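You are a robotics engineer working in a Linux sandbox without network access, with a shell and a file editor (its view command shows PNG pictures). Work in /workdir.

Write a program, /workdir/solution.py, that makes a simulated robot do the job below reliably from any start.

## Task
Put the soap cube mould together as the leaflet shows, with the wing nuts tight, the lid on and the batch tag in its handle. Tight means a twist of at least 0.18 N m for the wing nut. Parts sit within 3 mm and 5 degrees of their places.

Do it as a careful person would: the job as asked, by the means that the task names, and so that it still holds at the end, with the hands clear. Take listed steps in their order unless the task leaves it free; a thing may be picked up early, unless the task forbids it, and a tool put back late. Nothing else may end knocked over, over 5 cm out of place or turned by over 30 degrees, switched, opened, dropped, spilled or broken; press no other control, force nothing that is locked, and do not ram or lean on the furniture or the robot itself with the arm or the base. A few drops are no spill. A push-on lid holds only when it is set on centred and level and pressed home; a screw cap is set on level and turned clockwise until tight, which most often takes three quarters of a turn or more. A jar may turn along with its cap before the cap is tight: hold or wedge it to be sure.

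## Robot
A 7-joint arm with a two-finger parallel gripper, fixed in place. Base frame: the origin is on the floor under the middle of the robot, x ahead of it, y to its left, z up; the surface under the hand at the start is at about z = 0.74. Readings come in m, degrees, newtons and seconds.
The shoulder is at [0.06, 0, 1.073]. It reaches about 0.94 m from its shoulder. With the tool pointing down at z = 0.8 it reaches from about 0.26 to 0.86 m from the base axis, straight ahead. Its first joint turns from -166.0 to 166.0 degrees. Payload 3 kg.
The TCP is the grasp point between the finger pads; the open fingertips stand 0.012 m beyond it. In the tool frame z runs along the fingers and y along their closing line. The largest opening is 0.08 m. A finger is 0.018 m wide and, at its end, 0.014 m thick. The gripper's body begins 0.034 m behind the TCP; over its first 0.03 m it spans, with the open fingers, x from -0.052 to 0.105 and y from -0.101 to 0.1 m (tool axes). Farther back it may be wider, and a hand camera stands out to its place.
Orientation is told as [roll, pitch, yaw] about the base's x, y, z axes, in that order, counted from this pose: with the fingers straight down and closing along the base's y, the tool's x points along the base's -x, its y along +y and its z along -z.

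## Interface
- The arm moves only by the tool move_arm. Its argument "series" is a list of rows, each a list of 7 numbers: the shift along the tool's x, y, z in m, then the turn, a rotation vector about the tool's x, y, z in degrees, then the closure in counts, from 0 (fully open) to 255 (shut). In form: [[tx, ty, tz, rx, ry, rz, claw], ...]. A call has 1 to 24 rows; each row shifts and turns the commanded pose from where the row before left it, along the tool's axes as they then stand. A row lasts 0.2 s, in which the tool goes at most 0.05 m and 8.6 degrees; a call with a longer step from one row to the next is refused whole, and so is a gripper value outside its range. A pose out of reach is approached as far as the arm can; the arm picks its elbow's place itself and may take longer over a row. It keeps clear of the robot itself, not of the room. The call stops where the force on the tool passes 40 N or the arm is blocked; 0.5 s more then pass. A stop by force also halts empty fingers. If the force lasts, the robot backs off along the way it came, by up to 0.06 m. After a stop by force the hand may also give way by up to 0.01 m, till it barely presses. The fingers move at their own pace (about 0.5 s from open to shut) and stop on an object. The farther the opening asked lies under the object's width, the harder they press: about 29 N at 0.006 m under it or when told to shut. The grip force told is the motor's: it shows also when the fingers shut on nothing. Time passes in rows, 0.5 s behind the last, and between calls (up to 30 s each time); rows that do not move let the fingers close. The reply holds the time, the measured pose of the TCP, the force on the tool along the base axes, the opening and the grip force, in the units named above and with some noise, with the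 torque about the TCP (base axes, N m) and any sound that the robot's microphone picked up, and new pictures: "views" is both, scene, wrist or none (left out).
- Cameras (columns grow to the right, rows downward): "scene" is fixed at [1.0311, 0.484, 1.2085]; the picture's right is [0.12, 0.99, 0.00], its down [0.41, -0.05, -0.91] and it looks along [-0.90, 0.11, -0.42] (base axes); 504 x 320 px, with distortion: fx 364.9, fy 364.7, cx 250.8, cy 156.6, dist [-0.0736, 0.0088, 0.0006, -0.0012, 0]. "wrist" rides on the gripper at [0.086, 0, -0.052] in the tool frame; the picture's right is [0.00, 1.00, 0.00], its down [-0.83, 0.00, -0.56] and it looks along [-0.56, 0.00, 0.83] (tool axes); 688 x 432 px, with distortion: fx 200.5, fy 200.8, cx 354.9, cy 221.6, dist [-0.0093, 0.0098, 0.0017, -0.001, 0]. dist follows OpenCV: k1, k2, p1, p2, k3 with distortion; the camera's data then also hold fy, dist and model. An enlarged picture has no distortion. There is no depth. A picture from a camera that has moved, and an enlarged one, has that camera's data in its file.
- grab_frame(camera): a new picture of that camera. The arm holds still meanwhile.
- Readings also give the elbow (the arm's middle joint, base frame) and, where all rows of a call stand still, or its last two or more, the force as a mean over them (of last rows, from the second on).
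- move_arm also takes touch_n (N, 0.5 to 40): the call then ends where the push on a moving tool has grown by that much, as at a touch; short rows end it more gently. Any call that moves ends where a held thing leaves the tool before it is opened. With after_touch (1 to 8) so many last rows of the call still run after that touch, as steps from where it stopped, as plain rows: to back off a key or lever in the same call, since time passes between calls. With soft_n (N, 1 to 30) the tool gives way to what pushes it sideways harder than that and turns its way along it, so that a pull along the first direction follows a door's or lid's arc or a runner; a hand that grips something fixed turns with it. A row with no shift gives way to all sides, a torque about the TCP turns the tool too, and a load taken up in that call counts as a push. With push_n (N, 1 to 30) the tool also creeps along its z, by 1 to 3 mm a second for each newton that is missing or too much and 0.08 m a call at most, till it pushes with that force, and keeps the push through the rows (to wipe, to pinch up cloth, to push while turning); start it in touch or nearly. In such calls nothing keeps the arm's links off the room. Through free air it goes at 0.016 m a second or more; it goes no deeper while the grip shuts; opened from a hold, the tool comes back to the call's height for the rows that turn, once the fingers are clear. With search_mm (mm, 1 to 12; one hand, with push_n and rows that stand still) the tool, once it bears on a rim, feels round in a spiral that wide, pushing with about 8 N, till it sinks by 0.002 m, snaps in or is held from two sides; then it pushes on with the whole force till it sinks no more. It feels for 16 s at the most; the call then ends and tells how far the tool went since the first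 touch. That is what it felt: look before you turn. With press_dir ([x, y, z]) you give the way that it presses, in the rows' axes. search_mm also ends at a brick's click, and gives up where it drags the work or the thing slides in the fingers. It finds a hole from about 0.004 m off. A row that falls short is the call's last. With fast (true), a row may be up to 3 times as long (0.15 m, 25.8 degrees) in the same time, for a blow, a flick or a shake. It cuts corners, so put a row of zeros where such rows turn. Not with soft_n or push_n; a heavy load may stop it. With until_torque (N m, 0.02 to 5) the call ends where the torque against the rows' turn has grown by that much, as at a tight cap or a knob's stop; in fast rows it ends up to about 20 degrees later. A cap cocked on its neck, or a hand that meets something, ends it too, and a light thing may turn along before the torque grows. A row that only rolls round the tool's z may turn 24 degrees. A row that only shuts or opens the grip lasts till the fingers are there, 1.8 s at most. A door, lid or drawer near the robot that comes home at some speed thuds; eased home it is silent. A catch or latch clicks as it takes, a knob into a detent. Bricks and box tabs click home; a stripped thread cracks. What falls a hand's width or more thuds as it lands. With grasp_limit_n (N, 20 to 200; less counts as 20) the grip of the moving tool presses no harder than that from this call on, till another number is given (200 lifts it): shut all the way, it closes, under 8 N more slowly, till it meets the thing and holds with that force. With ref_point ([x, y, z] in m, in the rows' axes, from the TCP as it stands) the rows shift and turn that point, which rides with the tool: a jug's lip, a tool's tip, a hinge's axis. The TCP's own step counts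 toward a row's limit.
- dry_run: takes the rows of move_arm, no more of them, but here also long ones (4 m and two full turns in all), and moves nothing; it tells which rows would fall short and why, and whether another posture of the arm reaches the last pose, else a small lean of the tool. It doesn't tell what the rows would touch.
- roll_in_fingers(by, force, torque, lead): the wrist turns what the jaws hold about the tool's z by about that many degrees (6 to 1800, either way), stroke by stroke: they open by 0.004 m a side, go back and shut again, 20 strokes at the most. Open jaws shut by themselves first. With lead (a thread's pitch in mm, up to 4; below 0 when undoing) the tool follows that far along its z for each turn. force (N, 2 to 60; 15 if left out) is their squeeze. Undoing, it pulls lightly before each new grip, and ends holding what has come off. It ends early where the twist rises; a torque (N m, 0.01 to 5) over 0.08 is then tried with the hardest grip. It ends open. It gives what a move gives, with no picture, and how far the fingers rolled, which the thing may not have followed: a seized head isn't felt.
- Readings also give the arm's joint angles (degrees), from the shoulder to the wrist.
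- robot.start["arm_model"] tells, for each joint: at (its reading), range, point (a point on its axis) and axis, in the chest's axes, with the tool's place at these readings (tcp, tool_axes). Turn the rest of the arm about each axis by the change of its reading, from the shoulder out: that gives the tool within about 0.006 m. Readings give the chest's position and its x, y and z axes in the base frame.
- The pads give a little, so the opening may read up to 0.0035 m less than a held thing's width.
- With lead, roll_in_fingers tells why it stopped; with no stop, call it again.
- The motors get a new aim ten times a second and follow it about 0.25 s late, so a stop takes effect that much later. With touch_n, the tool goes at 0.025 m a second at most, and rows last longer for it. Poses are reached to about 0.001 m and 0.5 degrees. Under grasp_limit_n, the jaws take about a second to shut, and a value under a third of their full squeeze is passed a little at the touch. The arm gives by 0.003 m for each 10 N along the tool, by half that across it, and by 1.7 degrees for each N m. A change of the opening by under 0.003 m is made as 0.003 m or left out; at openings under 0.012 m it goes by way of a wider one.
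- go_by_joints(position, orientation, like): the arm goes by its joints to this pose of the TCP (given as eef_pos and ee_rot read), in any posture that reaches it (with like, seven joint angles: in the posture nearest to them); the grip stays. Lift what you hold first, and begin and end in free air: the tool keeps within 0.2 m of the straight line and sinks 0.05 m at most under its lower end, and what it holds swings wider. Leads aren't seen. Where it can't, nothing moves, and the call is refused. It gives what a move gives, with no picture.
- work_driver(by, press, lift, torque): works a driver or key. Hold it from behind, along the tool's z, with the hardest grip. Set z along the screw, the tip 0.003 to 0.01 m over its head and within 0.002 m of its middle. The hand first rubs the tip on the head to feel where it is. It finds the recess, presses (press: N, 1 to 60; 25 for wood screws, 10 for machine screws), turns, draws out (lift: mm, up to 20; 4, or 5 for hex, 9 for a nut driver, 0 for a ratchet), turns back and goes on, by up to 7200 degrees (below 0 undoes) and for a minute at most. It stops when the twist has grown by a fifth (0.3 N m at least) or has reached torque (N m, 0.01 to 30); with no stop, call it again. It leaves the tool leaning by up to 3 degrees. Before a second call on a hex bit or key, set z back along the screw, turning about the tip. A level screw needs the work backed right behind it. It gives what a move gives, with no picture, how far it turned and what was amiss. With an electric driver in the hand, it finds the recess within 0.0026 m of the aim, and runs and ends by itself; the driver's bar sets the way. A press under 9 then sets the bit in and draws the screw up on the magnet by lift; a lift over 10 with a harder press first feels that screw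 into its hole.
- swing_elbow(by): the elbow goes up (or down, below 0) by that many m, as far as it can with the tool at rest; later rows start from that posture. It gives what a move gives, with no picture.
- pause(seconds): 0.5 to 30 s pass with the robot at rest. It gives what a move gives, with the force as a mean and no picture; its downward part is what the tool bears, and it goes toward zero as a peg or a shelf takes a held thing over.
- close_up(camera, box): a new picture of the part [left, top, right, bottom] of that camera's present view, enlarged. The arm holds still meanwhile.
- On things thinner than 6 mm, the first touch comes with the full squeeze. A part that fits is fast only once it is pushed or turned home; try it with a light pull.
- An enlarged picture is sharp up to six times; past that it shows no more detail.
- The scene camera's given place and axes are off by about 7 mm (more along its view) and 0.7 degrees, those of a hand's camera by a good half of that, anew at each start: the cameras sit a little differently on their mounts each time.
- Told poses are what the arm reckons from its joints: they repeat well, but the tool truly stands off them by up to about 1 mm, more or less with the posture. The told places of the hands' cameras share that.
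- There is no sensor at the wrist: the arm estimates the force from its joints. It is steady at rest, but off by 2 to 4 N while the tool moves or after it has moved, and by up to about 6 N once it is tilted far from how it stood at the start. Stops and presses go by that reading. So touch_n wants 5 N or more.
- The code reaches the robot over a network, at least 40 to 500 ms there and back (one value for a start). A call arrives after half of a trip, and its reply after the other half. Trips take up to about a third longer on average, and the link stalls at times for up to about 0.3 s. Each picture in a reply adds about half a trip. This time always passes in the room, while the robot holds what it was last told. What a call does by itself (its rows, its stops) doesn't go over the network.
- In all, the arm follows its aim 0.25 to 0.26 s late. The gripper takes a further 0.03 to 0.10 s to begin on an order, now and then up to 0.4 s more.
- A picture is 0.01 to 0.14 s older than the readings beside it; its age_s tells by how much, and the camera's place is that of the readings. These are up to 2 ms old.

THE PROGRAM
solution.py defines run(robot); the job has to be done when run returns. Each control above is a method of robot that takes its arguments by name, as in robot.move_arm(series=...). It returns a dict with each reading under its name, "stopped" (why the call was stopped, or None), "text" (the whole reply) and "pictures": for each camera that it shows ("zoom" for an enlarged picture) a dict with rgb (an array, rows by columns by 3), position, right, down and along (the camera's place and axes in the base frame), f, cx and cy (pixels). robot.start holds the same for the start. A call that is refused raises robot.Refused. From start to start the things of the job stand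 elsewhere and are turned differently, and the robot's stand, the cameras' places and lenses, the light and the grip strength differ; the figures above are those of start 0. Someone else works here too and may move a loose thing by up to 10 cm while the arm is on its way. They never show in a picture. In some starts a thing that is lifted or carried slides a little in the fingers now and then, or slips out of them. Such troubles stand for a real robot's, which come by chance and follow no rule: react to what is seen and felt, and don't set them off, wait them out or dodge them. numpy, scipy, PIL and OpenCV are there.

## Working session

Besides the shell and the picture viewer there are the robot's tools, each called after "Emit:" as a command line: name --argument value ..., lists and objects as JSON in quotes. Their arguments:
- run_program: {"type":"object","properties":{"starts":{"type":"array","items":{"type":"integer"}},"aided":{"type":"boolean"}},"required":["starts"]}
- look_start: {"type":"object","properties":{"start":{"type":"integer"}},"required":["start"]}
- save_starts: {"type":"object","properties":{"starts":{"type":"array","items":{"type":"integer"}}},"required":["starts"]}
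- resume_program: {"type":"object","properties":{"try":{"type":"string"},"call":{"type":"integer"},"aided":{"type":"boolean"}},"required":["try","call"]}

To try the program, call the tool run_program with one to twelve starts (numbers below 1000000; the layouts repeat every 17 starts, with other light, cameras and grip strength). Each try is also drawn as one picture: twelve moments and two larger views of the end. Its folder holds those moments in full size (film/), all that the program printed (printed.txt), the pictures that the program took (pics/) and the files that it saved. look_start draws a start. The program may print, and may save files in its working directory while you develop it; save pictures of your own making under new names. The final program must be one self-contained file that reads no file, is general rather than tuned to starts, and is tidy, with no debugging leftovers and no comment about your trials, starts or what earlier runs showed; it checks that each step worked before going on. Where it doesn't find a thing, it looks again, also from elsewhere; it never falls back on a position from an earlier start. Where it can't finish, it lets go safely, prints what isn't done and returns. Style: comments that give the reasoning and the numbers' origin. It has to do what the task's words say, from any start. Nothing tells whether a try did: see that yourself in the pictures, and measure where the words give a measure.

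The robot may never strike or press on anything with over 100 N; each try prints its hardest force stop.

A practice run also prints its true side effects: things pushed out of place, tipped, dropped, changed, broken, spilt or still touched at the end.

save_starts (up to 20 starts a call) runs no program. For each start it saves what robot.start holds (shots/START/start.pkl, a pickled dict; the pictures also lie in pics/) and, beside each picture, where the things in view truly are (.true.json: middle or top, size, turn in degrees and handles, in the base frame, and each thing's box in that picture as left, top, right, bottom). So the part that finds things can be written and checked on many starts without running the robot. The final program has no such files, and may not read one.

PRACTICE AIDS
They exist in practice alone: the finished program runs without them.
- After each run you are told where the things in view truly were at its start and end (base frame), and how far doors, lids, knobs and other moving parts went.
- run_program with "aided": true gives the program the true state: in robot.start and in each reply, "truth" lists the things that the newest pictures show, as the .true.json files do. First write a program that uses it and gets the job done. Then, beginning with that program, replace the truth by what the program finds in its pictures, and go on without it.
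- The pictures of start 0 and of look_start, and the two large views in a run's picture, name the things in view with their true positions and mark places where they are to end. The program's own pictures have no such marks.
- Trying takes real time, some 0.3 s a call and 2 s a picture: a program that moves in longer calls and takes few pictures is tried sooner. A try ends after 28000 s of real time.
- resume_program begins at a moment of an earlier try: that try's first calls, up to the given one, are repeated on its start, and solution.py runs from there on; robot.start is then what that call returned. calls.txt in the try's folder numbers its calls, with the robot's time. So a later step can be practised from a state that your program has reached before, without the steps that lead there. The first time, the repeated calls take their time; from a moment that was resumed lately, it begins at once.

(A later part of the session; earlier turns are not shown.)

Emit:
run_program --starts '[1,2,3,12]'

```text
start 1: the program ran to its end; ended at 914 s after 563 calls; force stops 0; side effects: none; picture: runs/052_start1/film.png
truly, at the start (base frame, m): cube mould base middle [0.16, 0.622, 0.793], turned 0.0 degrees; long mould wall middle [-0.158, 0.519, 0.774], turned -3.0 degrees; short mould wall middle [0.515, 0.557, 0.774], turned -90.0 degrees; long divider middle [0.455, 0.702, 0.771], turned 0.0 degrees; clamp bar middle [0.16, 0.487, 0.762], turned 90.0 degrees; long mould wall middle [-0.097, 0.415, 0.774], turned -8.0 degrees; short mould wall middle [0.56, 0.558, 0.774], turned 90.0 degrees; long divider middle [0.455, 0.66, 0.771], turned 0.0 degrees; clamp bar middle [0.16, 0.425, 0.762], turned 90.0 degrees; short divider middle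 [0.345, 0.557, 0.771], turned 90.0 degrees; short divider middle [0.386, 0.557, 0.771], turned 90.0 degrees; short divider middle [0.427, 0.557, 0.771], turned 90.0 degrees; short divider middle [0.468, 0.557, 0.771], turned 90.0 degrees; mould lid middle [-0.13, 0.685, 0.767], turned -8.0 degrees; batch tag middle [0.53, 0.443, 0.774], turned 0.0 degrees; wing nut middle [0.347, 0.442, 0.758], turned -175.0 degrees
truly, at the end (base frame, m): cube mould base middle [0.16, 0.622, 0.793], turned 0.0 degrees; long mould wall middle [0.16, 0.692, 0.794], turned 0.0 degrees; short mould wall middle [0.267, 0.623, 0.794], turned -90.0 degrees; long divider middle [0.161, 0.603, 0.791], turned 0.0 degrees; clamp bar middle [0.147, 0.421, 0.772], turned 93.0 degrees; long mould wall middle [0.161, 0.552, 0.794], turned 180.0 degrees; short mould wall middle [0.054, 0.623, 0.794], turned 91.0 degrees; long divider middle [0.16, 0.644, 0.791], turned 0.0 degrees; clamp bar middle [0.163, 0.425, 0.762], turned 90.0 degrees; short divider middle [0.188, 0.582, 0.781], turned 180.0 degrees; short divider middle [0.386, 0.557, 0.771], turned 90.0 degrees; short divider middle [0.427, 0.557, 0.771], turned 90.0 degrees; short divider middle [0.468, 0.557, 0.771], turned 90.0 degrees; mould lid middle [-0.13, 0.685, 0.767], turned -8.0 degrees; batch tag middle [0.53, 0.443, 0.774], turned 0.0 degrees; wing nut middle [0.347, 0.442, 0.758], turned -175.0 degrees
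injected; looking again
injected; looking again
injected; looking again
injected; looking again
the hand finds no room at the short divider; looking again
the hand finds no room at the short divider; looking again
GAVE UP short divider the hand finds no room at the short divider
real s 1232 cpu 371

start 2: the program ran to its end; ended at 1350 s after 856 calls; force stops 3, the hardest at 80 N; side effects: none; picture: runs/052_start2/film.png
truly, at the start (base frame, m): cube mould base middle [0.185, 0.721, 0.793], turned -1.0 degrees; long mould wall middle [-0.098, 0.623, 0.774], turned -1.0 degrees; short mould wall middle [0.538, 0.647, 0.774], turned -91.0 degrees; long divider middle [0.482, 0.793, 0.771], turned -1.0 degrees; clamp bar middle [0.182, 0.586, 0.762], turned 89.0 degrees; long mould wall middle [-0.143, 0.581, 0.774], turned 1.0 degrees; short mould wall middle [0.583, 0.646, 0.774], turned 89.0 degrees; long divider middle [0.481, 0.751, 0.771], turned -1.0 degrees; clamp bar middle [0.18, 0.524, 0.762], turned 89.0 degrees; short divider middle [0.368, 0.651, 0.771], turned 89.0 degrees; short divider middle [0.409, 0.65, 0.771], turned 89.0 degrees; short divider middle [0.45, 0.649, 0.771], turned 89.0 degrees; short divider middle [0.491, 0.648, 0.771], turned 89.0 degrees; mould lid middle [-0.099, 0.748, 0.767], turned -1.0 degrees; batch tag middle [0.55, 0.531, 0.774], turned -1.0 degrees; wing nut middle [0.471, 0.488, 0.758], turned -170.0 degrees
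truly, at the end (base frame, m): cube mould base middle [0.183, 0.717, 0.793], turned -2.0 degrees; long mould wall middle [0.186, 0.786, 0.794], turned -2.0 degrees; short mould wall middle [0.29, 0.713, 0.794], turned -92.0 degrees; long divider middle [0.183, 0.696, 0.791], turned -2.0 degrees; clamp bar middle [0.177, 0.522, 0.772], turned 88.0 degrees; long mould wall middle [0.181, 0.646, 0.794], turned 178.0 degrees; short mould wall middle [0.078, 0.721, 0.794], turned 88.0 degrees; long divider middle [0.185, 0.737, 0.791], turned -2.0 degrees; clamp bar middle [0.177, 0.52, 0.762], turned 88.0 degrees; short divider middle [0.123, 0.718, 0.791], turned 88.0 degrees; short divider middle [0.377, 0.578, 0.76], turned 92.0 degrees; short divider middle [0.196, 0.706, 0.817], turned 81.0 degrees; short divider middle [0.489, 0.641, 0.771], turned 88.0 degrees; mould lid middle [-0.101, 0.747, 0.767], turned -2.0 degrees; batch tag middle [0.547, 0.524, 0.774], turned -2.0 degrees; wing nut middle [0.468, 0.483, 0.758], turned -170.0 degrees
injected; looking again
the fingers missed the short wall; looking again
injected; looking again
the fingers missed the short wall; looking again
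injected; looking again
the short divider is not where it was; looking again
the fingers missed the short divider; looking again
the fingers missed the short divider; looking again
GAVE UP short divider the fingers missed the short divider
injected; looking again
the fingers met something beside the short divider; looking again
the fingers missed the short divider; looking again
GAVE UP short divider the fingers met something beside the short divider
real s 1576 cpu 272

start 3: the program ran to its end; ended at 1074 s after 481 calls; force stops 0; side effects: none; picture: runs/052_start3/film.png
truly, at the start (base frame, m): cube mould base middle [0.116, 0.678, 0.793], turned -1.0 degrees; long mould wall middle [-0.166, 0.579, 0.774], turned -1.0 degrees; short mould wall middle [0.469, 0.605, 0.774], turned -91.0 degrees; long divider middle [0.413, 0.752, 0.771], turned -1.0 degrees; clamp bar middle [0.113, 0.543, 0.762], turned 89.0 degrees; long mould wall middle [-0.21, 0.469, 0.774], turned 171.0 degrees; short mould wall middle [0.515, 0.604, 0.774], turned 89.0 degrees; long divider middle [0.412, 0.71, 0.771], turned -1.0 degrees; clamp bar middle [0.112, 0.481, 0.762], turned 89.0 degrees; short divider middle [0.299, 0.609, 0.771], turned 89.0 degrees; short divider middle [0.34, 0.608, 0.771], turned 89.0 degrees; short divider middle [0.381, 0.607, 0.771], turned 89.0 degrees; short divider middle [0.422, 0.606, 0.771], turned 89.0 degrees; mould lid middle [-0.188, 0.718, 0.767], turned -179.0 degrees; batch tag middle [0.482, 0.49, 0.774], turned -1.0 degrees; wing nut middle [0.247, 0.5, 0.758], turned 89.0 degrees
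truly, at the end (base frame, m): cube mould base middle [0.114, 0.677, 0.793], turned -2.0 degrees; long mould wall middle [0.117, 0.748, 0.794], turned -2.0 degrees; short mould wall middle [0.22, 0.674, 0.794], turned -92.0 degrees; long divider middle [0.413, 0.752, 0.771], turned -1.0 degrees; clamp bar middle [0.112, 0.482, 0.772], turned 89.0 degrees; long mould wall middle [0.111, 0.607, 0.794], turned 178.0 degrees; short mould wall middle [0.613, 0.406, 0.749], turned -180.0 degrees; long divider middle [0.412, 0.71, 0.771], turned -1.0 degrees; clamp bar middle [0.112, 0.481, 0.762], turned 89.0 degrees; short divider middle [0.34, 0.608, 0.771], turned 89.0 degrees; short divider middle [0.381, 0.607, 0.771], turned 89.0 degrees; short divider middle [0.422, 0.606, 0.771], turned 89.0 degrees; mould lid middle [-0.188, 0.718, 0.767], turned -179.0 degrees; batch tag middle [0.482, 0.49, 0.774], turned -1.0 degrees; wing nut middle [0.247, 0.5, 0.758], turned 89.0 degrees; wing nut middle [0.493, 0.418, 0.747], turned 167.0 degrees
injected; looking again
injected; looking again
the fingers met something beside the short wall; looking again
the fingers met something beside the short wall; looking again
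GAVE UP short wall no grasp on the short wall serves at its seat
real s 1388 cpu 436

start 12: the program ran to its end; ended at 759 s after 575 calls; force stops 0; side effects: none; picture: runs/052_start12/film.png
truly, at the start (base frame, m): cube mould base middle [0.215, 0.62, 0.793], turned 0.0 degrees; long mould wall middle [-0.065, 0.515, 0.774], turned 0.0 degrees; short mould wall middle [0.57, 0.555, 0.774], turned -90.0 degrees; long divider middle [0.51, 0.7, 0.771], turned 0.0 degrees; clamp bar middle [0.215, 0.485, 0.762], turned 90.0 degrees; long mould wall middle [-0.151, 0.42, 0.774], turned 4.0 degrees; short mould wall middle [0.615, 0.555, 0.774], turned 90.0 degrees; long divider middle [0.51, 0.658, 0.771], turned 0.0 degrees; clamp bar middle [0.215, 0.423, 0.762], turned 90.0 degrees; short divider middle [0.4, 0.555, 0.771], turned 90.0 degrees; short divider middle [0.441, 0.555, 0.771], turned 90.0 degrees; short divider middle [0.482, 0.555, 0.771], turned 90.0 degrees; short divider middle [0.523, 0.555, 0.771], turned 90.0 degrees; mould lid middle [-0.097, 0.665, 0.767], turned -158.0 degrees; batch tag middle [0.585, 0.44, 0.774], turned 0.0 degrees; wing nut middle [0.355, 0.405, 0.758], turned -128.0 degrees
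truly, at the end (base frame, m): cube mould base middle [0.216, 0.62, 0.793], turned 0.0 degrees; long mould wall middle [0.216, 0.69, 0.794], turned 0.0 degrees; short mould wall middle [0.57, 0.555, 0.774], turned -90.0 degrees; long divider middle [0.51, 0.7, 0.771], turned 0.0 degrees; clamp bar middle [0.215, 0.423, 0.772], turned 90.0 degrees; long mould wall middle [-0.152, 0.42, 0.774], turned 4.0 degrees; short mould wall middle [0.615, 0.555, 0.774], turned 90.0 degrees; long divider middle [0.51, 0.658, 0.771], turned 0.0 degrees; clamp bar middle [0.215, 0.423, 0.762], turned 90.0 degrees; short divider middle [0.4, 0.555, 0.771], turned 90.0 degrees; short divider middle [0.441, 0.555, 0.771], turned 90.0 degrees; short divider middle [0.482, 0.555, 0.771], turned 90.0 degrees; short divider middle [0.523, 0.555, 0.771], turned 90.0 degrees; mould lid middle [-0.097, 0.665, 0.767], turned -158.0 degrees; batch tag middle [0.585, 0.44, 0.774], turned 0.0 degrees; wing nut middle [0.355, 0.405, 0.758], turned -128.0 degrees
injected; looking again
the long wall is not seen in the hand; looking again
the long wall would not go in; looking again
GAVE UP long wall the long wall would not go in
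real s 1054 cpu 185
```

```bash
cd /workdir; ls; ls runs | tail -8; wc -l src/*.py
```

```text
dev
m1.png
m2.png
m3.png
m4.png
mont.py
pics
runs
shots
solution.py
src
src_051
start0
truth_list.txt
051_start93
051_start94
051_start95
051_start96
052_start1
052_start12
052_start2
052_start3
    99 src/a_head.py
   278 src/b_shapes.py
   296 src/c_vision.py
   246 src/d_arm.py
   213 src/e_find.py
   132 src/e_lying.py
   126 src/f_plan.py
   286 src/g_bench.py
   259 src/h_build.py
   275 src/i_nuts.py
    61 src/z_run.py
  2271 total
```

```bash
cd /workdir; cat src/a_head.py src/b_shapes.py src/d_arm.py
```

```text
"""Puts the soap cube mould together in the order of its leaflet.

The fits between the parts are about half a millimetre, finer than the cameras' told places and the
arm's told pose. So every part is described by its edges (sizes measured on the kit), the hand camera
is calibrated on the mould's base, and before each insertion the held part and its seat are measured
in the same picture, where those errors cancel.

Lengths are in m and angles in degrees, except in the parts' drawings, which are in mm.
A pose is a 4 x 4 matrix in the robot's base frame.
"""
import collections
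import contextlib
import functools
import itertools

import cv2
import numpy as np
from scipy import ndimage
from scipy.optimize import least_squares
from scipy.spatial import ConvexHull
from scipy.spatial.transform import Rotation

MM = 0.001
TABLE = 0.74  # the height of the table, as the task gives it


# ---------------------------------------------------------------------------------------- poses

def pose(position=(0, 0, 0), rotation=None):
    matrix = np.eye(4)
    matrix[:3, 3] = position
    if rotation is not None:
        matrix[:3, :3] = rotation
    return matrix


def shift(x=0.0, y=0.0, z=0.0):
    return pose((x, y, z))


def turn(axis, degrees):
    return pose(rotation=cv2.Rodrigues(np.radians(degrees) * np.eye(3)['xyz'.index(axis)])[0])


def inv(matrix):
    return np.linalg.inv(matrix)


def from_step(step):
    """The pose of a step: three shifts and a rotation vector in degrees."""
    return pose(step[:3], Rotation.from_rotvec(step[3:], degrees=True).as_matrix())


def to_step(matrix):
    return np.r_[matrix[:3, 3], Rotation.from_matrix(matrix[:3, :3]).as_rotvec(degrees=True)]


def apply(matrix, points):
    return np.asarray(points) @ matrix[:3, :3].T + matrix[:3, 3]


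def unit(vectors):
    return vectors / (np.linalg.norm(vectors, axis=-1, keepdims=True) + 1e-12)


def wrap(degrees, period=360):
    return (degrees + period / 2) % period - period / 2


def heading(vector):
    return np.degrees(np.arctan2(vector[1], vector[0]))


def yaw_of(matrix):
    return heading(matrix[:3, 0])


def tilt_of(matrix):
    return np.degrees(np.arccos(np.clip(matrix[2, 2], -1, 1)))


def standing(position, yaw):
    return pose(position) @ turn('z', yaw)


def upright(matrix):
    return standing(matrix[:3, 3], yaw_of(matrix))


def raised(matrix, height):
    return shift(z=height) @ matrix


def distance(a, b):
    return np.linalg.norm(a[:3, 3] - b[:3, 3])


DOWN = turn('y', 180)  # the tool's axes at roll = pitch = yaw = 0


# ------------------------------------------------------------------------------ the parts' drawings

class Shape:
    """A thing as a camera sees it: pieces of edge, round rods, and convex solids that hide edges.

    It is drawn in mm, with the origin in the middle of its foot, x along it and z up.
    """
    FACES = 12  # every solid is padded to this many faces, so that all are tested in one array

    def __init__(self, name, size, piece=7.0):
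        self.name, self.size, self.piece = name, np.array(size) * MM, piece
        self.points, self.reaches = np.zeros((0, 3)), np.zeros((0, 3))
        self.solids, self.rods = np.zeros((0, self.FACES, 4)), []
        self.middle = shift(z=self.size[2] / 2)
        self.radii = np.sqrt(np.sum(self.size ** 2) - self.size ** 2) / 2  # of its corners, about each axis

    def line(self, a, b):
        a, b = np.array(a, float), np.array(b, float)
        count = max(1, round(np.linalg.norm(b - a) / self.piece))
        along = (np.arange(count)[:, None] + 0.5) / count
        self._add(a + along * (b - a), np.tile(0.3 * (b - a) / count, (count, 1)))

    def loop(self, corners):
        for a, b in zip(corners, [*corners[1:], corners[0]]):
            self.line(a, b)

    def rectangle(self, half_x, half_y, z, y=0.0):
        self.loop([(i * half_x, y + j * half_y, z) for i, j in ((1, 1), (-1, 1), (-1, -1), (1, -1))])

    def ring(self, centre, radius, count=12):
        angle = (np.arange(count) + 0.5) * 2 * np.pi / count
        spoke = radius * np.c_[np.cos(angle), np.sin(angle), 0 * angle]
        self._add(centre + spoke, 0.12 * np.cross((0, 0, 1), spoke))

    def solid(self, corners):
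        # 0.15 mm undersize, so that a solid doesn't hide its own visible edges.
        faces = np.unique(ConvexHull(np.array(corners, float)).equations.round(5), axis=0)
        faces[:, 3] = (faces[:, 3] + 0.15) * MM
        self.solids = np.concatenate([self.solids, [np.resize(faces, (self.FACES, 4))]])

    def block(self, xs, ys, zs):
        self.solid(list(itertools.product(xs, ys, zs)))

    def prism(self, xs, ys, zs):
        """A block with all its edges."""
        self.block(xs, ys, zs)
        for a, b in itertools.combinations(itertools.product(xs, ys, zs), 2):
            if np.count_nonzero(np.subtract(a, b)) == 1:
                self.line(a, b)

    def box(self, half_x, half_y, low, high):
        self.prism((-half_x, half_x), (-half_y, half_y), (low, high))

    def rod(self, x, y, heights, radii):
        """An upright cylinder or cone: where its outline lies depends on the camera."""
        angles = np.arange(10) * np.pi / 5
        self.solid([(x + r * np.cos(a), y + r * np.sin(a), z) for z, r in zip(heights, radii) for a in angles])
        count = max(2, round((heights[1] - heights[0]) / self.piece))
        for part in (np.arange(count) + 0.5) / count:
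            z, radius = (np.interp(part, (0, 1), ends) for ends in (heights, radii))
            self.rods.append(np.array([x, y, z, radius, 0.3 * (heights[1] - heights[0]) / count]) * MM)

    def _add(self, points, reaches):
        self.points = np.r_[self.points, points * MM]
        self.reaches = np.r_[self.reaches, reaches * MM]

    def edges(self, eye):
        """The middles and half lengths of all pieces of edge, for a camera at `eye` (shape's frame)."""
        if not self.rods:
            return self.points, self.reaches
        rods = np.array(self.rods)
        side = unit(np.cross((0, 0, 1), eye - rods[:, :3])) * rods[:, 3:4]
        up = rods[:, 4:] * (0, 0, 1)
        return np.r_[self.points, rods[:, :3] + side, rods[:, :3] - side], np.r_[self.reaches, up, up]

    def corners(self):
        x, y, z = self.size
        return np.array(list(itertools.product((-x / 2, x / 2), (-y / 2, y / 2), (0, z))))


CROSS_X = (-61.1, -20.4, 20.4, 61.1)  # where the short dividers stand: five cells along the mould
CROSS_Y = (-20.5, 20.5)               # where the long dividers stand: three cells across it
STUD_X, STUD_Y, STUD_TOP = 124.7, 70.0, 68.5
END_GROOVE_X = 106.2                  # the middle of the grooves that take the short walls
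WALL_HEIGHT, BAR_HEIGHT, BASE_HEIGHT, LINER = 50.0, 10.0, 20.0, 0.7
DIVIDER_HEIGHT, RIB_HEIGHT, LID_HEIGHT, SLOT_DEPTH = 44.0, 6.0, 36.0, 13.8
HUB_HEIGHT, THROAT = 10.1, 4.0


def slot(x):
    """A divider's slot: 4 mm wide, with a 6.6 mm mouth. (mouth, side, side, mouth) along x."""
    return x - 3.3, x - 2, x + 2, x + 3.3


def teeth(half, cuts):
    """What is left between the cuts, each as (mouth, side, side, mouth) along x."""
    return np.r_[-half, -half, np.ravel(cuts), half, half].reshape(-1, 4)[:, [1, 0, 3, 2]]


def draw_wall(name, length, thickness, cuts, depth):
    """A wall with upright grooves in its -y face; they widen in their top 4 mm."""
    shape = Shape(name, (length, thickness, WALL_HEIGHT))
    half, back, top, throat = length / 2, thickness / 2, WALL_HEIGHT, WALL_HEIGHT - THROAT
    floor = depth - back
    shape.block((-half, half), (floor, back), (0, top))
    outline = [(half, back, top), (-half, back, top)]
    for mouth_0, side_0, side_1, mouth_1 in teeth(half, cuts):
        profile = ((side_0, 0), (side_0, throat), (mouth_0, top), (mouth_1, top), (side_1, throat), (side_1, 0))
        shape.solid([(x, y, z) for x, z in profile for y in (-back, floor + 1)])
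        outline += [(mouth_0, floor, top), (mouth_0, -back, top), (mouth_1, -back, top), (mouth_1, floor, top)]
        shape.line((side_0, -back, 0), (side_1, -back, 0))
        for side, mouth in ((side_0, mouth_0), (side_1, mouth_1)):
            shape.line((side, -back, 0), (side, -back, throat))
            shape.line((side, -back, throat), (mouth, -back, top))
            if side != mouth:
                shape.line((side, -back, throat), (side, floor, throat))
    shape.loop(outline)
    shape.line((-half, back, 0), (half, back, 0))
    for x in (-half, half):
        shape.line((x, back, 0), (x, back, top))
        shape.line((x, back, 0), (x, -back, 0))
    return shape


def draw_long_wall():
    wide = (98.3, 99.6, 112.75, 112.75)  # only its inner side has a lead-in
    shape = draw_wall('long wall', 276, 20, [[-x for x in wide[::-1]], *map(slot, CROSS_X), wide], 6.0)
    for x in (-STUD_X, STUD_X):
        shape.ring((x, 0, WALL_HEIGHT), 4.6)
    return shape


def draw_divider(name, length, crossings, slots_up):
    """A 3 mm plate, 44 mm high, slotted to half its height."""
    shape = Shape(name, (length, 3, 44))
    half = length / 2
    spine, rim = (0, 44) if slots_up else (44, 0)
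    throat = rim + (-3 if slots_up else 3)
    shape.block((-half, half), (-1.5, 1.5), (spine, 22))
    outline = [(half, spine), (-half, spine)]
    for mouth_0, side_0, side_1, mouth_1 in teeth(half, [slot(x) for x in crossings]):
        shape.block((mouth_0, mouth_1), (-1.5, 1.5), (spine, rim))
        outline += [(side_0, 22), (side_0, throat), (mouth_0, rim), (mouth_1, rim), (side_1, throat), (side_1, 22)]
    for y in (-1.5, 1.5):
        shape.loop([(x, y, z) for x, z in outline])
    for x, z in outline:
        if z == 44:
            shape.line((x, -1.5, z), (x, 1.5, z))
    return shape


def draw_plain(name, size, piece=7.0):
    shape = Shape(name, size, piece)
    shape.box(size[0] / 2, size[1] / 2, 0, size[2])
    return shape


def draw_bar():
    shape = draw_plain('clamp bar', (172, 35.8, BAR_HEIGHT))
    for x in (-STUD_Y, STUD_Y):
        shape.ring((x, 0, BAR_HEIGHT), 4.8)
    return shape


def draw_base():
    """Unlike the others it has its origin in its top face, on which the mould is built."""
    shape = Shape('base', (290, 180, STUD_TOP))
    shape.box(144.8, 89.8, -16.5, 0)
    shape.rectangle(100.15, 60.15, LINER)
    for x, y in itertools.product((-STUD_X, STUD_X), (-STUD_Y, STUD_Y)):
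        shape.rod(x, y, (0, STUD_TOP - 1), (4, 4))
        shape.ring((x, y, STUD_TOP), 3, 8)
    return shape


def draw_lid():
    """The pane is clear: it hides nothing, and the ribs under it show."""
    shape = Shape('lid', (209, 160, LID_HEIGHT))
    for z in (RIB_HEIGHT, RIB_HEIGHT + 4):
        shape.rectangle(104.5, 79.9, z)
    for y in (-53.4, 53.4):
        shape.rectangle(98.2, 4.9, RIB_HEIGHT, y)
    shape.box(46, 9.5, RIB_HEIGHT + 4, LID_HEIGHT)
    shape.rectangle(38, 2.65, LID_HEIGHT)
    return shape


def draw_nut():
    shape = Shape('wing nut', (33, 17, 19), piece=3.0)
    shape.rod(0, 0, (0, HUB_HEIGHT), (8.3, 7.5))
    for z, radius in ((0, 8.3), (HUB_HEIGHT, 7.5)):
        shape.ring((0, 0, z), radius, 16)
        shape.ring((0, 0, z), 4.25)
    wing = ((6.7, HUB_HEIGHT), (10.6, 19.0), (14.4, 19.0), (16.5, 14.4), (13.8, 6.2), (8.0, 3.2))
    for side in (-1, 1):
        shape.solid([(side * x, y, z) for x, z in wing for y in (-1.7, 1.7)])
        for (x0, z0), (x1, z1) in zip(wing, wing[1:]):
            shape.line((side * x1, -1.7, z1), (side * x1, 1.7, z1))
            for y in (-1.7, 1.7):
                shape.line((side * x0, y, z0), (side * x1, y, z1))
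    return shape


def draw_wrist():
    """All the room that the wrist may take, in the tool's frame: it is 120 mm thick and stands 88 mm off to any side."""
    shape = Shape('wrist', (0, 0, 0))
    shape.rod(0, 0, (-210, -147), (160, 112))
    shape.ring((0, 0, -147), 112, 24)
    return shape


WRIST = draw_wrist()
BASE = draw_base()
LONG_WALL = draw_long_wall()
SHORT_WALL = draw_wall('short wall', 129.7, 11.7, [slot(y) for y in CROSS_Y], 4.5)
LONG_DIVIDER = draw_divider('long divider', 207, CROSS_X, slots_up=True)
SHORT_DIVIDER = draw_divider('short divider', 130, CROSS_Y, slots_up=False)
BAR = draw_bar()
LID = draw_lid()
TAG = draw_plain('batch tag', (74, 2.2, 50), piece=5.0)
NUT = draw_nut()
RACKS = {plate: draw_plain('rack', (plate.size[0] / MM + 10, 13, 12)) for plate in (LONG_DIVIDER, SHORT_DIVIDER, TAG)}
SNAG = draw_plain('snag', (6, 6, 6))
BAR_REST = draw_plain('rest', (8, 36, 8))  # one stands 40 mm to each side of a bar's middle
RACK_SCREEN = Shape('screen', (0, 0, 0))   # only there to hide a plate's foot, with room for the plate to be off
RACK_SCREEN.block((-130, 130), (-30, 30), (-5, 12.5))
# The table, from a point on its front edge. Only 180 mm of that edge are drawn.
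TABLE_SLAB = Shape('table', (2600, 1400, 0))
TABLE_SLAB.block((-1300, 300), (0, 700), (-150, 0))
TABLE_SLAB.line((10, 0, 0), (190, 0, 0))
FINGER_END, FINGER_SIDE = 12.3 * MM, 9.3 * MM  # from the TCP


@functools.lru_cache
def draw_hand(opening):
    """The fingers, the body and the camera on its stalk, in the tool's frame; the opening is in mm."""
    shape = Shape('hand', (0, 0, 0))
    inner = opening / 2
    for side in (-1, 1):
        shape.prism((-9.3, 9.3), (side * inner, side * (inner + 14.5)), (-7, 12.3))
        shape.solid([(x, side * (inner + y), z)
                     for x in (-11, 11) for y, z in ((8, -6), (15, -6), (27, -27), (27, -34), (10, -34))])
    shape.prism((-21, 21), (-101, 101), (-42, -34))
    shape.prism((-32, 32), (-101, 101), (-110, -42))
    shape.prism((-52, -32), (-25, 25), (-110, -45))
    shape.prism((32, 105), (-45, 45), (-90, -38))
    return shape


class Part:
    """A shape at a place. Of a part in the mould, `seat` is the place where it belongs. One that has `fallen`
    may lie any way; all others stand on their foot."""

    def __init__(self, shape, place, seat=None, fallen=False):
        self.shape, self.place, self.seat, self.fallen = shape, place, seat, fallen

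    def middle(self):
        return (self.place @ self.shape.middle)[:3, 3]

    def corners(self):
        return apply(self.place, self.shape.corners())

    def stands_over(self, point, margin):
        return np.max(ConvexHull(self.corners()[:, :2]).equations @ (*point[:2], 1)) < margin

    def solids(self):
        """The solids as faces (a, b, c, d); inside is where all of a solid's faces give less than zero."""
        return self.shape.solids @ inv(self.place)

    def gap_to(self, others):
        """About the least distance to the other parts."""
        def least(part, solids):
            points = apply(part.place, part.shape.points)
            depths = (points @ solids[..., :3].reshape(-1, 3).T).reshape(len(points), -1, Shape.FACES) + solids[..., 3]
            return depths.max(axis=2).min()

        return min((min(least(self, other.solids()), least(other, self.solids())) for other in others), default=1.0)


# ---------------------------------------------------------------------------------------- the arm

class Trouble(Exception):
    """A step that didn't work."""


def tool_pose(position, yaw):
    """The tool pointing straight down; its hand camera then looks along `yaw`."""
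    return standing(position, yaw) @ DOWN


def tool_yaw(tool):
    return yaw_of(tool @ DOWN)


class Arm:
    """Motion in the base frame, and the cameras' pictures as views."""
    ROW_SHIFT, ROW_TURN = 0.045, 8.0  # a little under what a row may do
    WIDEST = 0.08
    FELL_SHORT = 'a row fell short'
    # From the arm's model: shoulder to wrist at full stretch, wrist to the last axis, and along that to the TCP.
    STRETCH, WRIST_OFFSET, HAND_LENGTH = 0.7194, 0.088, 0.207
    EASY_SPARE = 0.15  # the spare reach about midway between the robot's body and full stretch
    # A held wall hangs 50 mm under the TCP and a move by joints may sink 50 mm; the studs are 97 mm high.
    TRAVEL_HEIGHT = TABLE + 0.21
    # The mast on the robot's stand, and a way for the hand that keeps 25 mm off it: behind it, then over the shoulder.
    MAST = (-0.17, 0.175)
    ROUND_MAST = ((-0.28, 0.33, 1.1), (-0.28, 0.2, 1.12), (-0.28, 0.1, 1.2), (-0.23, 0.01, 1.25), (-0.12, 0.01, 1.25),
                  (0, 0.08, 1.25), (0.1, 0.3, 1.2))

    def __init__(self, robot):
        self.robot, self.claw, self.load = robot, 0, None
        self.barred = []  # poses to which the arm found no way
        self._read(robot.start)
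        self.aim = self.tool  # the commanded pose, from which the rows count
        self.model = {name: np.array(entry) for name, entry in robot.start['arm_model'].items()
                      if name in ('at', 'range', 'point', 'axis', 'tcp', 'tool_axes')}
        self.chest = pose(robot.start['chest position'], np.array(robot.start['chest axes']).T)
        self.shoulder = apply(self.chest, self.model['point'][0])
        self.wrist_range = self.model['range'][6]
        self.lenses = robot.start['pictures']
        self.told_mount = inv(self.tool) @ told_camera(self.lenses['wrist'])
        # The hand camera in the tool's frame and the scene camera in the base frame; both are calibrated later.
        self.mount, self.room_camera = self.told_mount, told_camera(self.lenses['scene'])

    def _read(self, reply):
        self.tool = pose(reply['eef_pos'], Rotation.from_euler('xyz', reply['ee_rot'], degrees=True).as_matrix()) @ DOWN
        self.force, self.torque = np.array(reply['wrist_force']), np.array(reply['wrist_torque'])
        self.opening, self.joints = reply['gripper_width'], np.array(reply['joint angles'])
        self.reply = reply
        stopped = reply['stopped'] or (self.FELL_SHORT if 'out of reach' in reply['text'] else None)
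        if stopped:
            dbg('   stopped:', stopped[:70], self.force, self.torque, self.opening * 1e3)
            self.aim = self.tool
        return stopped

    def call(self, control, **arguments):
        try:
            return getattr(self.robot, control)(**arguments)
        except self.robot.Refused as refusal:
            raise Trouble(f'{control} was refused: {refusal}') from None

    # What the arm can reach

    def spare_reach(self, tool):
        """How far the arm is from its full stretch; below zero the pose is out of reach."""
        to_last_joint = tool[:3, 3] - self.HAND_LENGTH * tool[:3, 2] - self.shoulder
        along = to_last_joint @ tool[:3, 2]
        across = np.sqrt(to_last_joint @ to_last_joint - along ** 2)
        return self.STRETCH - np.hypot(along, across - self.WRIST_OFFSET)

    def bearing(self, point):
        return heading(point - self.shoulder)

    def wrist_angle(self, tool):
        """The last joint's angle with the elbow straight up, within the turn that centres on its range."""
        middle = np.mean(self.wrist_range)
        return middle + wrap(self.bearing(tool[:3, 3]) - tool_yaw(tool) - middle)

    def wrist_room(self, tool):
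        """Degrees that the last joint has left to its nearer stop."""
        angle = self.wrist_angle(tool)
        return min(angle - self.wrist_range[0], self.wrist_range[1] - angle)

    def tool_at(self, joints):
        model, chain = self.model, self.chest
        turns = Rotation.from_rotvec(unit(model['axis']) * (joints - model['at'])[:, None], degrees=True).as_matrix()
        for point, rotation in zip(model['point'], turns):
            chain = chain @ pose(point - rotation @ point, rotation)
        return chain @ pose(model['tcp'], model['tool_axes'].T)

    def posture(self, tool):
        """Joint angles with the elbow up that suit a pose; None if there are none.

        Under a tool that leans far the joints keep 15 degrees off their stops, and neither the elbow nor the
        forearm is turned over: between such postures the arm often has no way.
        """
        usual = np.array([self.bearing(tool[:3, 3]), 25, 0, 105, 0, 50, self.wrist_angle(tool)])
        if tilt_of(tool @ DOWN) < 28:
            return usual if self.wrist_room(tool) > 6 else None
        low, high = (self.model['range'] + (15, -15)).T
        high[1] += 13  # at full stretch the upper arm comes down close to its stop
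        low[[2, 4]], high[[2, 4]] = (-10, -75), (10, 75)
        if abs(tool[2, 1]) > 0.95:
            # Only at the table's edge does the tool lie on its side, with the forearm a quarter turned.
            usual, high[4] = np.array([usual[0] - 20, 67, 8, 87, 106, 74, -67]), 120

        def misfits(joints):
            return to_step(inv(tool) @ self.tool_at(joints)) / np.repeat((MM, 0.2), 3)

        result = least_squares(misfits, np.clip(usual, low + 1, high - 1), bounds=(low, high), max_nfev=30)
        return result.x if np.abs(result.fun).max() < 1 else None

    def reaches(self, tool):
        """The arm stops 0.6 mm short of full stretch, and a closer look can move a part by 2 mm."""
        barred = any(np.linalg.norm((tool - other)[:2, 3]) < 0.06 and abs(wrap(tool_yaw(tool) - tool_yaw(other))) < 60
                     for other in self.barred)
        return not barred and self.spare_reach(tool) > 2.5 * MM and self.posture(tool) is not None

    def within_reach(self, tool):
        """The pose, drawn in towards the shoulder as far as that is needed."""
        inward = turn('z', self.bearing(tool[:3, 3]))[:3, 0] * -MM
        while self.spare_reach(tool) < 2 * MM:
            tool = shift(*inward) @ tool
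        return tool

    def overhead(self, tool):
        """The pose at the height for travel, which is more if the hand's 0.2 m of width hang down."""
        return self.within_reach(raised(tool, max(0.0, self.TRAVEL_HEIGHT + 0.1 * abs(tool[2, 1]) - tool[2, 3])))

    # Motion

    def unhook(self):
        """The arm can begin with the mast in the hollow of its forearm, 90 mm from the wrist. No move by joints
        leads out of that. The way round is slow and ends at a touch, as the room may be close behind the stand."""
        hollow = apply(self.chest, self.model['point'][4] - 0.09 * self.model['axis'][4])
        if np.linalg.norm(hollow[:2] - self.MAST) < 0.085:
            if self.move(*(tool_pose(point, 0) for point in self.ROUND_MAST), speed=0.1, touch_n=15):
                raise Trouble('the arm did not get round its mast')

    def fly(self, target, like):
        """A move through free air, by the joints.

        The mast on the robot's stand can be in the way of the usual posture; then any will do. Where none
        does, later plans keep off that pose.
        """
        orientation = Rotation.from_matrix((target @ DOWN)[:3, :3]).as_euler('xyz', degrees=True)
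        for posture in ({'like': [float(angle) for angle in like]}, {}):
            with contextlib.suppress(Trouble):
                reply = self.call('go_by_joints', position=target[:3, 3].tolist(), orientation=orientation.tolist(), **posture)
                self.aim = target
                return self._read(reply)
        self.barred.append(target)
        raise Trouble('the arm found no way to a pose')

    def rows(self, steps, **options):
        """Runs steps that count in the tool's own frame. Returns why the arm stopped, if it did."""
        for first in range(0, len(steps), 24):
            batch = steps[first:first + 24]
            reply = self.call('move_arm', series=[[*map(float, step), self.claw] for step in batch], **options)
            for step in batch:
                self.aim = self.aim @ from_step(step)
            stopped = self._read(reply)
            if stopped:
                return stopped
        return None

    def follow(self, path, rest=0, **options):
        """One row for each pose. Rows of rest at the end let the arm settle from 0.7 mm to 0.3 mm."""
        steps = [to_step(inv(a) @ b) for a, b in zip([self.aim, *path], path)]
        return self.rows(steps + [np.zeros(6)] * rest, **options)

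    def move(self, *targets, speed=0.15, **options):
        """Straight moves from one target to the next."""
        path = [self.aim]
        for target in targets:
            start, whole = path[-1], to_step(inv(path[-1]) @ target)
            count = int(max(1, np.ceil(np.linalg.norm(whole[:3]) / min(self.ROW_SHIFT, 0.2 * speed)),
                            np.ceil(np.linalg.norm(whole[3:]) / self.ROW_TURN)))
            path += [start @ from_step(whole * (k + 1) / count) for k in range(count)]
        return self.follow(path[1:], **options)

    def roll(self, degrees, pace=23.5, rest=0, **options):
        """Turns about the tool's own axis, clockwise from above, by `pace` degrees a row at the most."""
        count = int(np.ceil(abs(degrees) / pace))
        return self.rows([np.r_[np.zeros(5), degrees / count]] * count + [np.zeros(6)] * rest, **options)

    def rise(self):
        above = self.overhead(self.aim)
        return self.move(above) if above[2, 3] > self.aim[2, 3] + 0.005 else None

    def travel(self, target, then=None):
        """Up, across and down to a pose in free air, in a posture that suits the pose that is to follow."""
        like = self.posture(target if then is None else then)
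        if like is None:
            raise Trouble('the wrist has no room for a pose')
        stopped = self.rise() or self.fly(self.overhead(target), like) or self.move(target, rest=1)
        if stopped == self.FELL_SHORT:
            self.barred.append(target)
        if stopped:
            raise Trouble(f'the arm was stopped on its way: {stopped}')

    def jaws(self, opening, **options):
        self.claw = int(np.clip(round(255 * (1 - opening / self.WIDEST)), 0, 255))
        self.rows([np.zeros(6)], **options)

    def grip(self, opening):
        """Shuts the jaws, and keeps in mind where the load came from and how wide they were."""
        self.jaws(0)
        self.load = self.aim, opening

    def release(self):
        _, opening = self.load
        self.load = None
        self.jaws(opening)

    def holds(self, width, slack=0.0):
        """The pads give, so the opening may read 3.5 mm under the width."""
        return max(width - 3.5 * MM - slack, 0.5 * MM) < self.opening < width + 2 * MM + slack

    # Pictures

    def _picture(self, name, camera, points):
        """A picture, enlarged as far as it still shows these points (six times at the most)."""
        whole = View(self.lenses[name], camera)
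        pixels = np.clip(whole.project(points), 0, whole.extent)
        low, high = pixels.min(axis=0), pixels.max(axis=0)
        half = whole.extent / 2 * np.clip(np.max((high - low + 12) / whole.extent), 1 / 6, 1)
        middle = np.clip((low + high) / 2, half, whole.extent - half)
        return self.call('close_up', camera=name, box=np.r_[middle - half, middle + half].tolist())['pictures']['zoom']

    def look(self, points):
        picture = self._picture('wrist', self.tool @ self.mount, points)
        tool = told_camera(picture) @ inv(self.told_mount)
        return View(picture, tool @ self.mount, tool, self.opening)

    def look_from_room(self, points):
        return View(self._picture('scene', self.room_camera, points), self.room_camera, self.tool, self.opening)

    def viewpoint(self, point, yaw, away, lean=0.0, slant=20.0):
        """The tool's pose from which the hand camera sees a point `slant` degrees ahead of straight down."""
        tool = turn('z', yaw) @ turn('y', lean) @ DOWN
        sight = (turn('z', yaw) @ turn('y', -slant))[:3, :3] @ (0, 0, -away)
        return self.within_reach(shift(*(point - sight - tool[:3, :3] @ self.mount[:3, 3])) @ tool)
```

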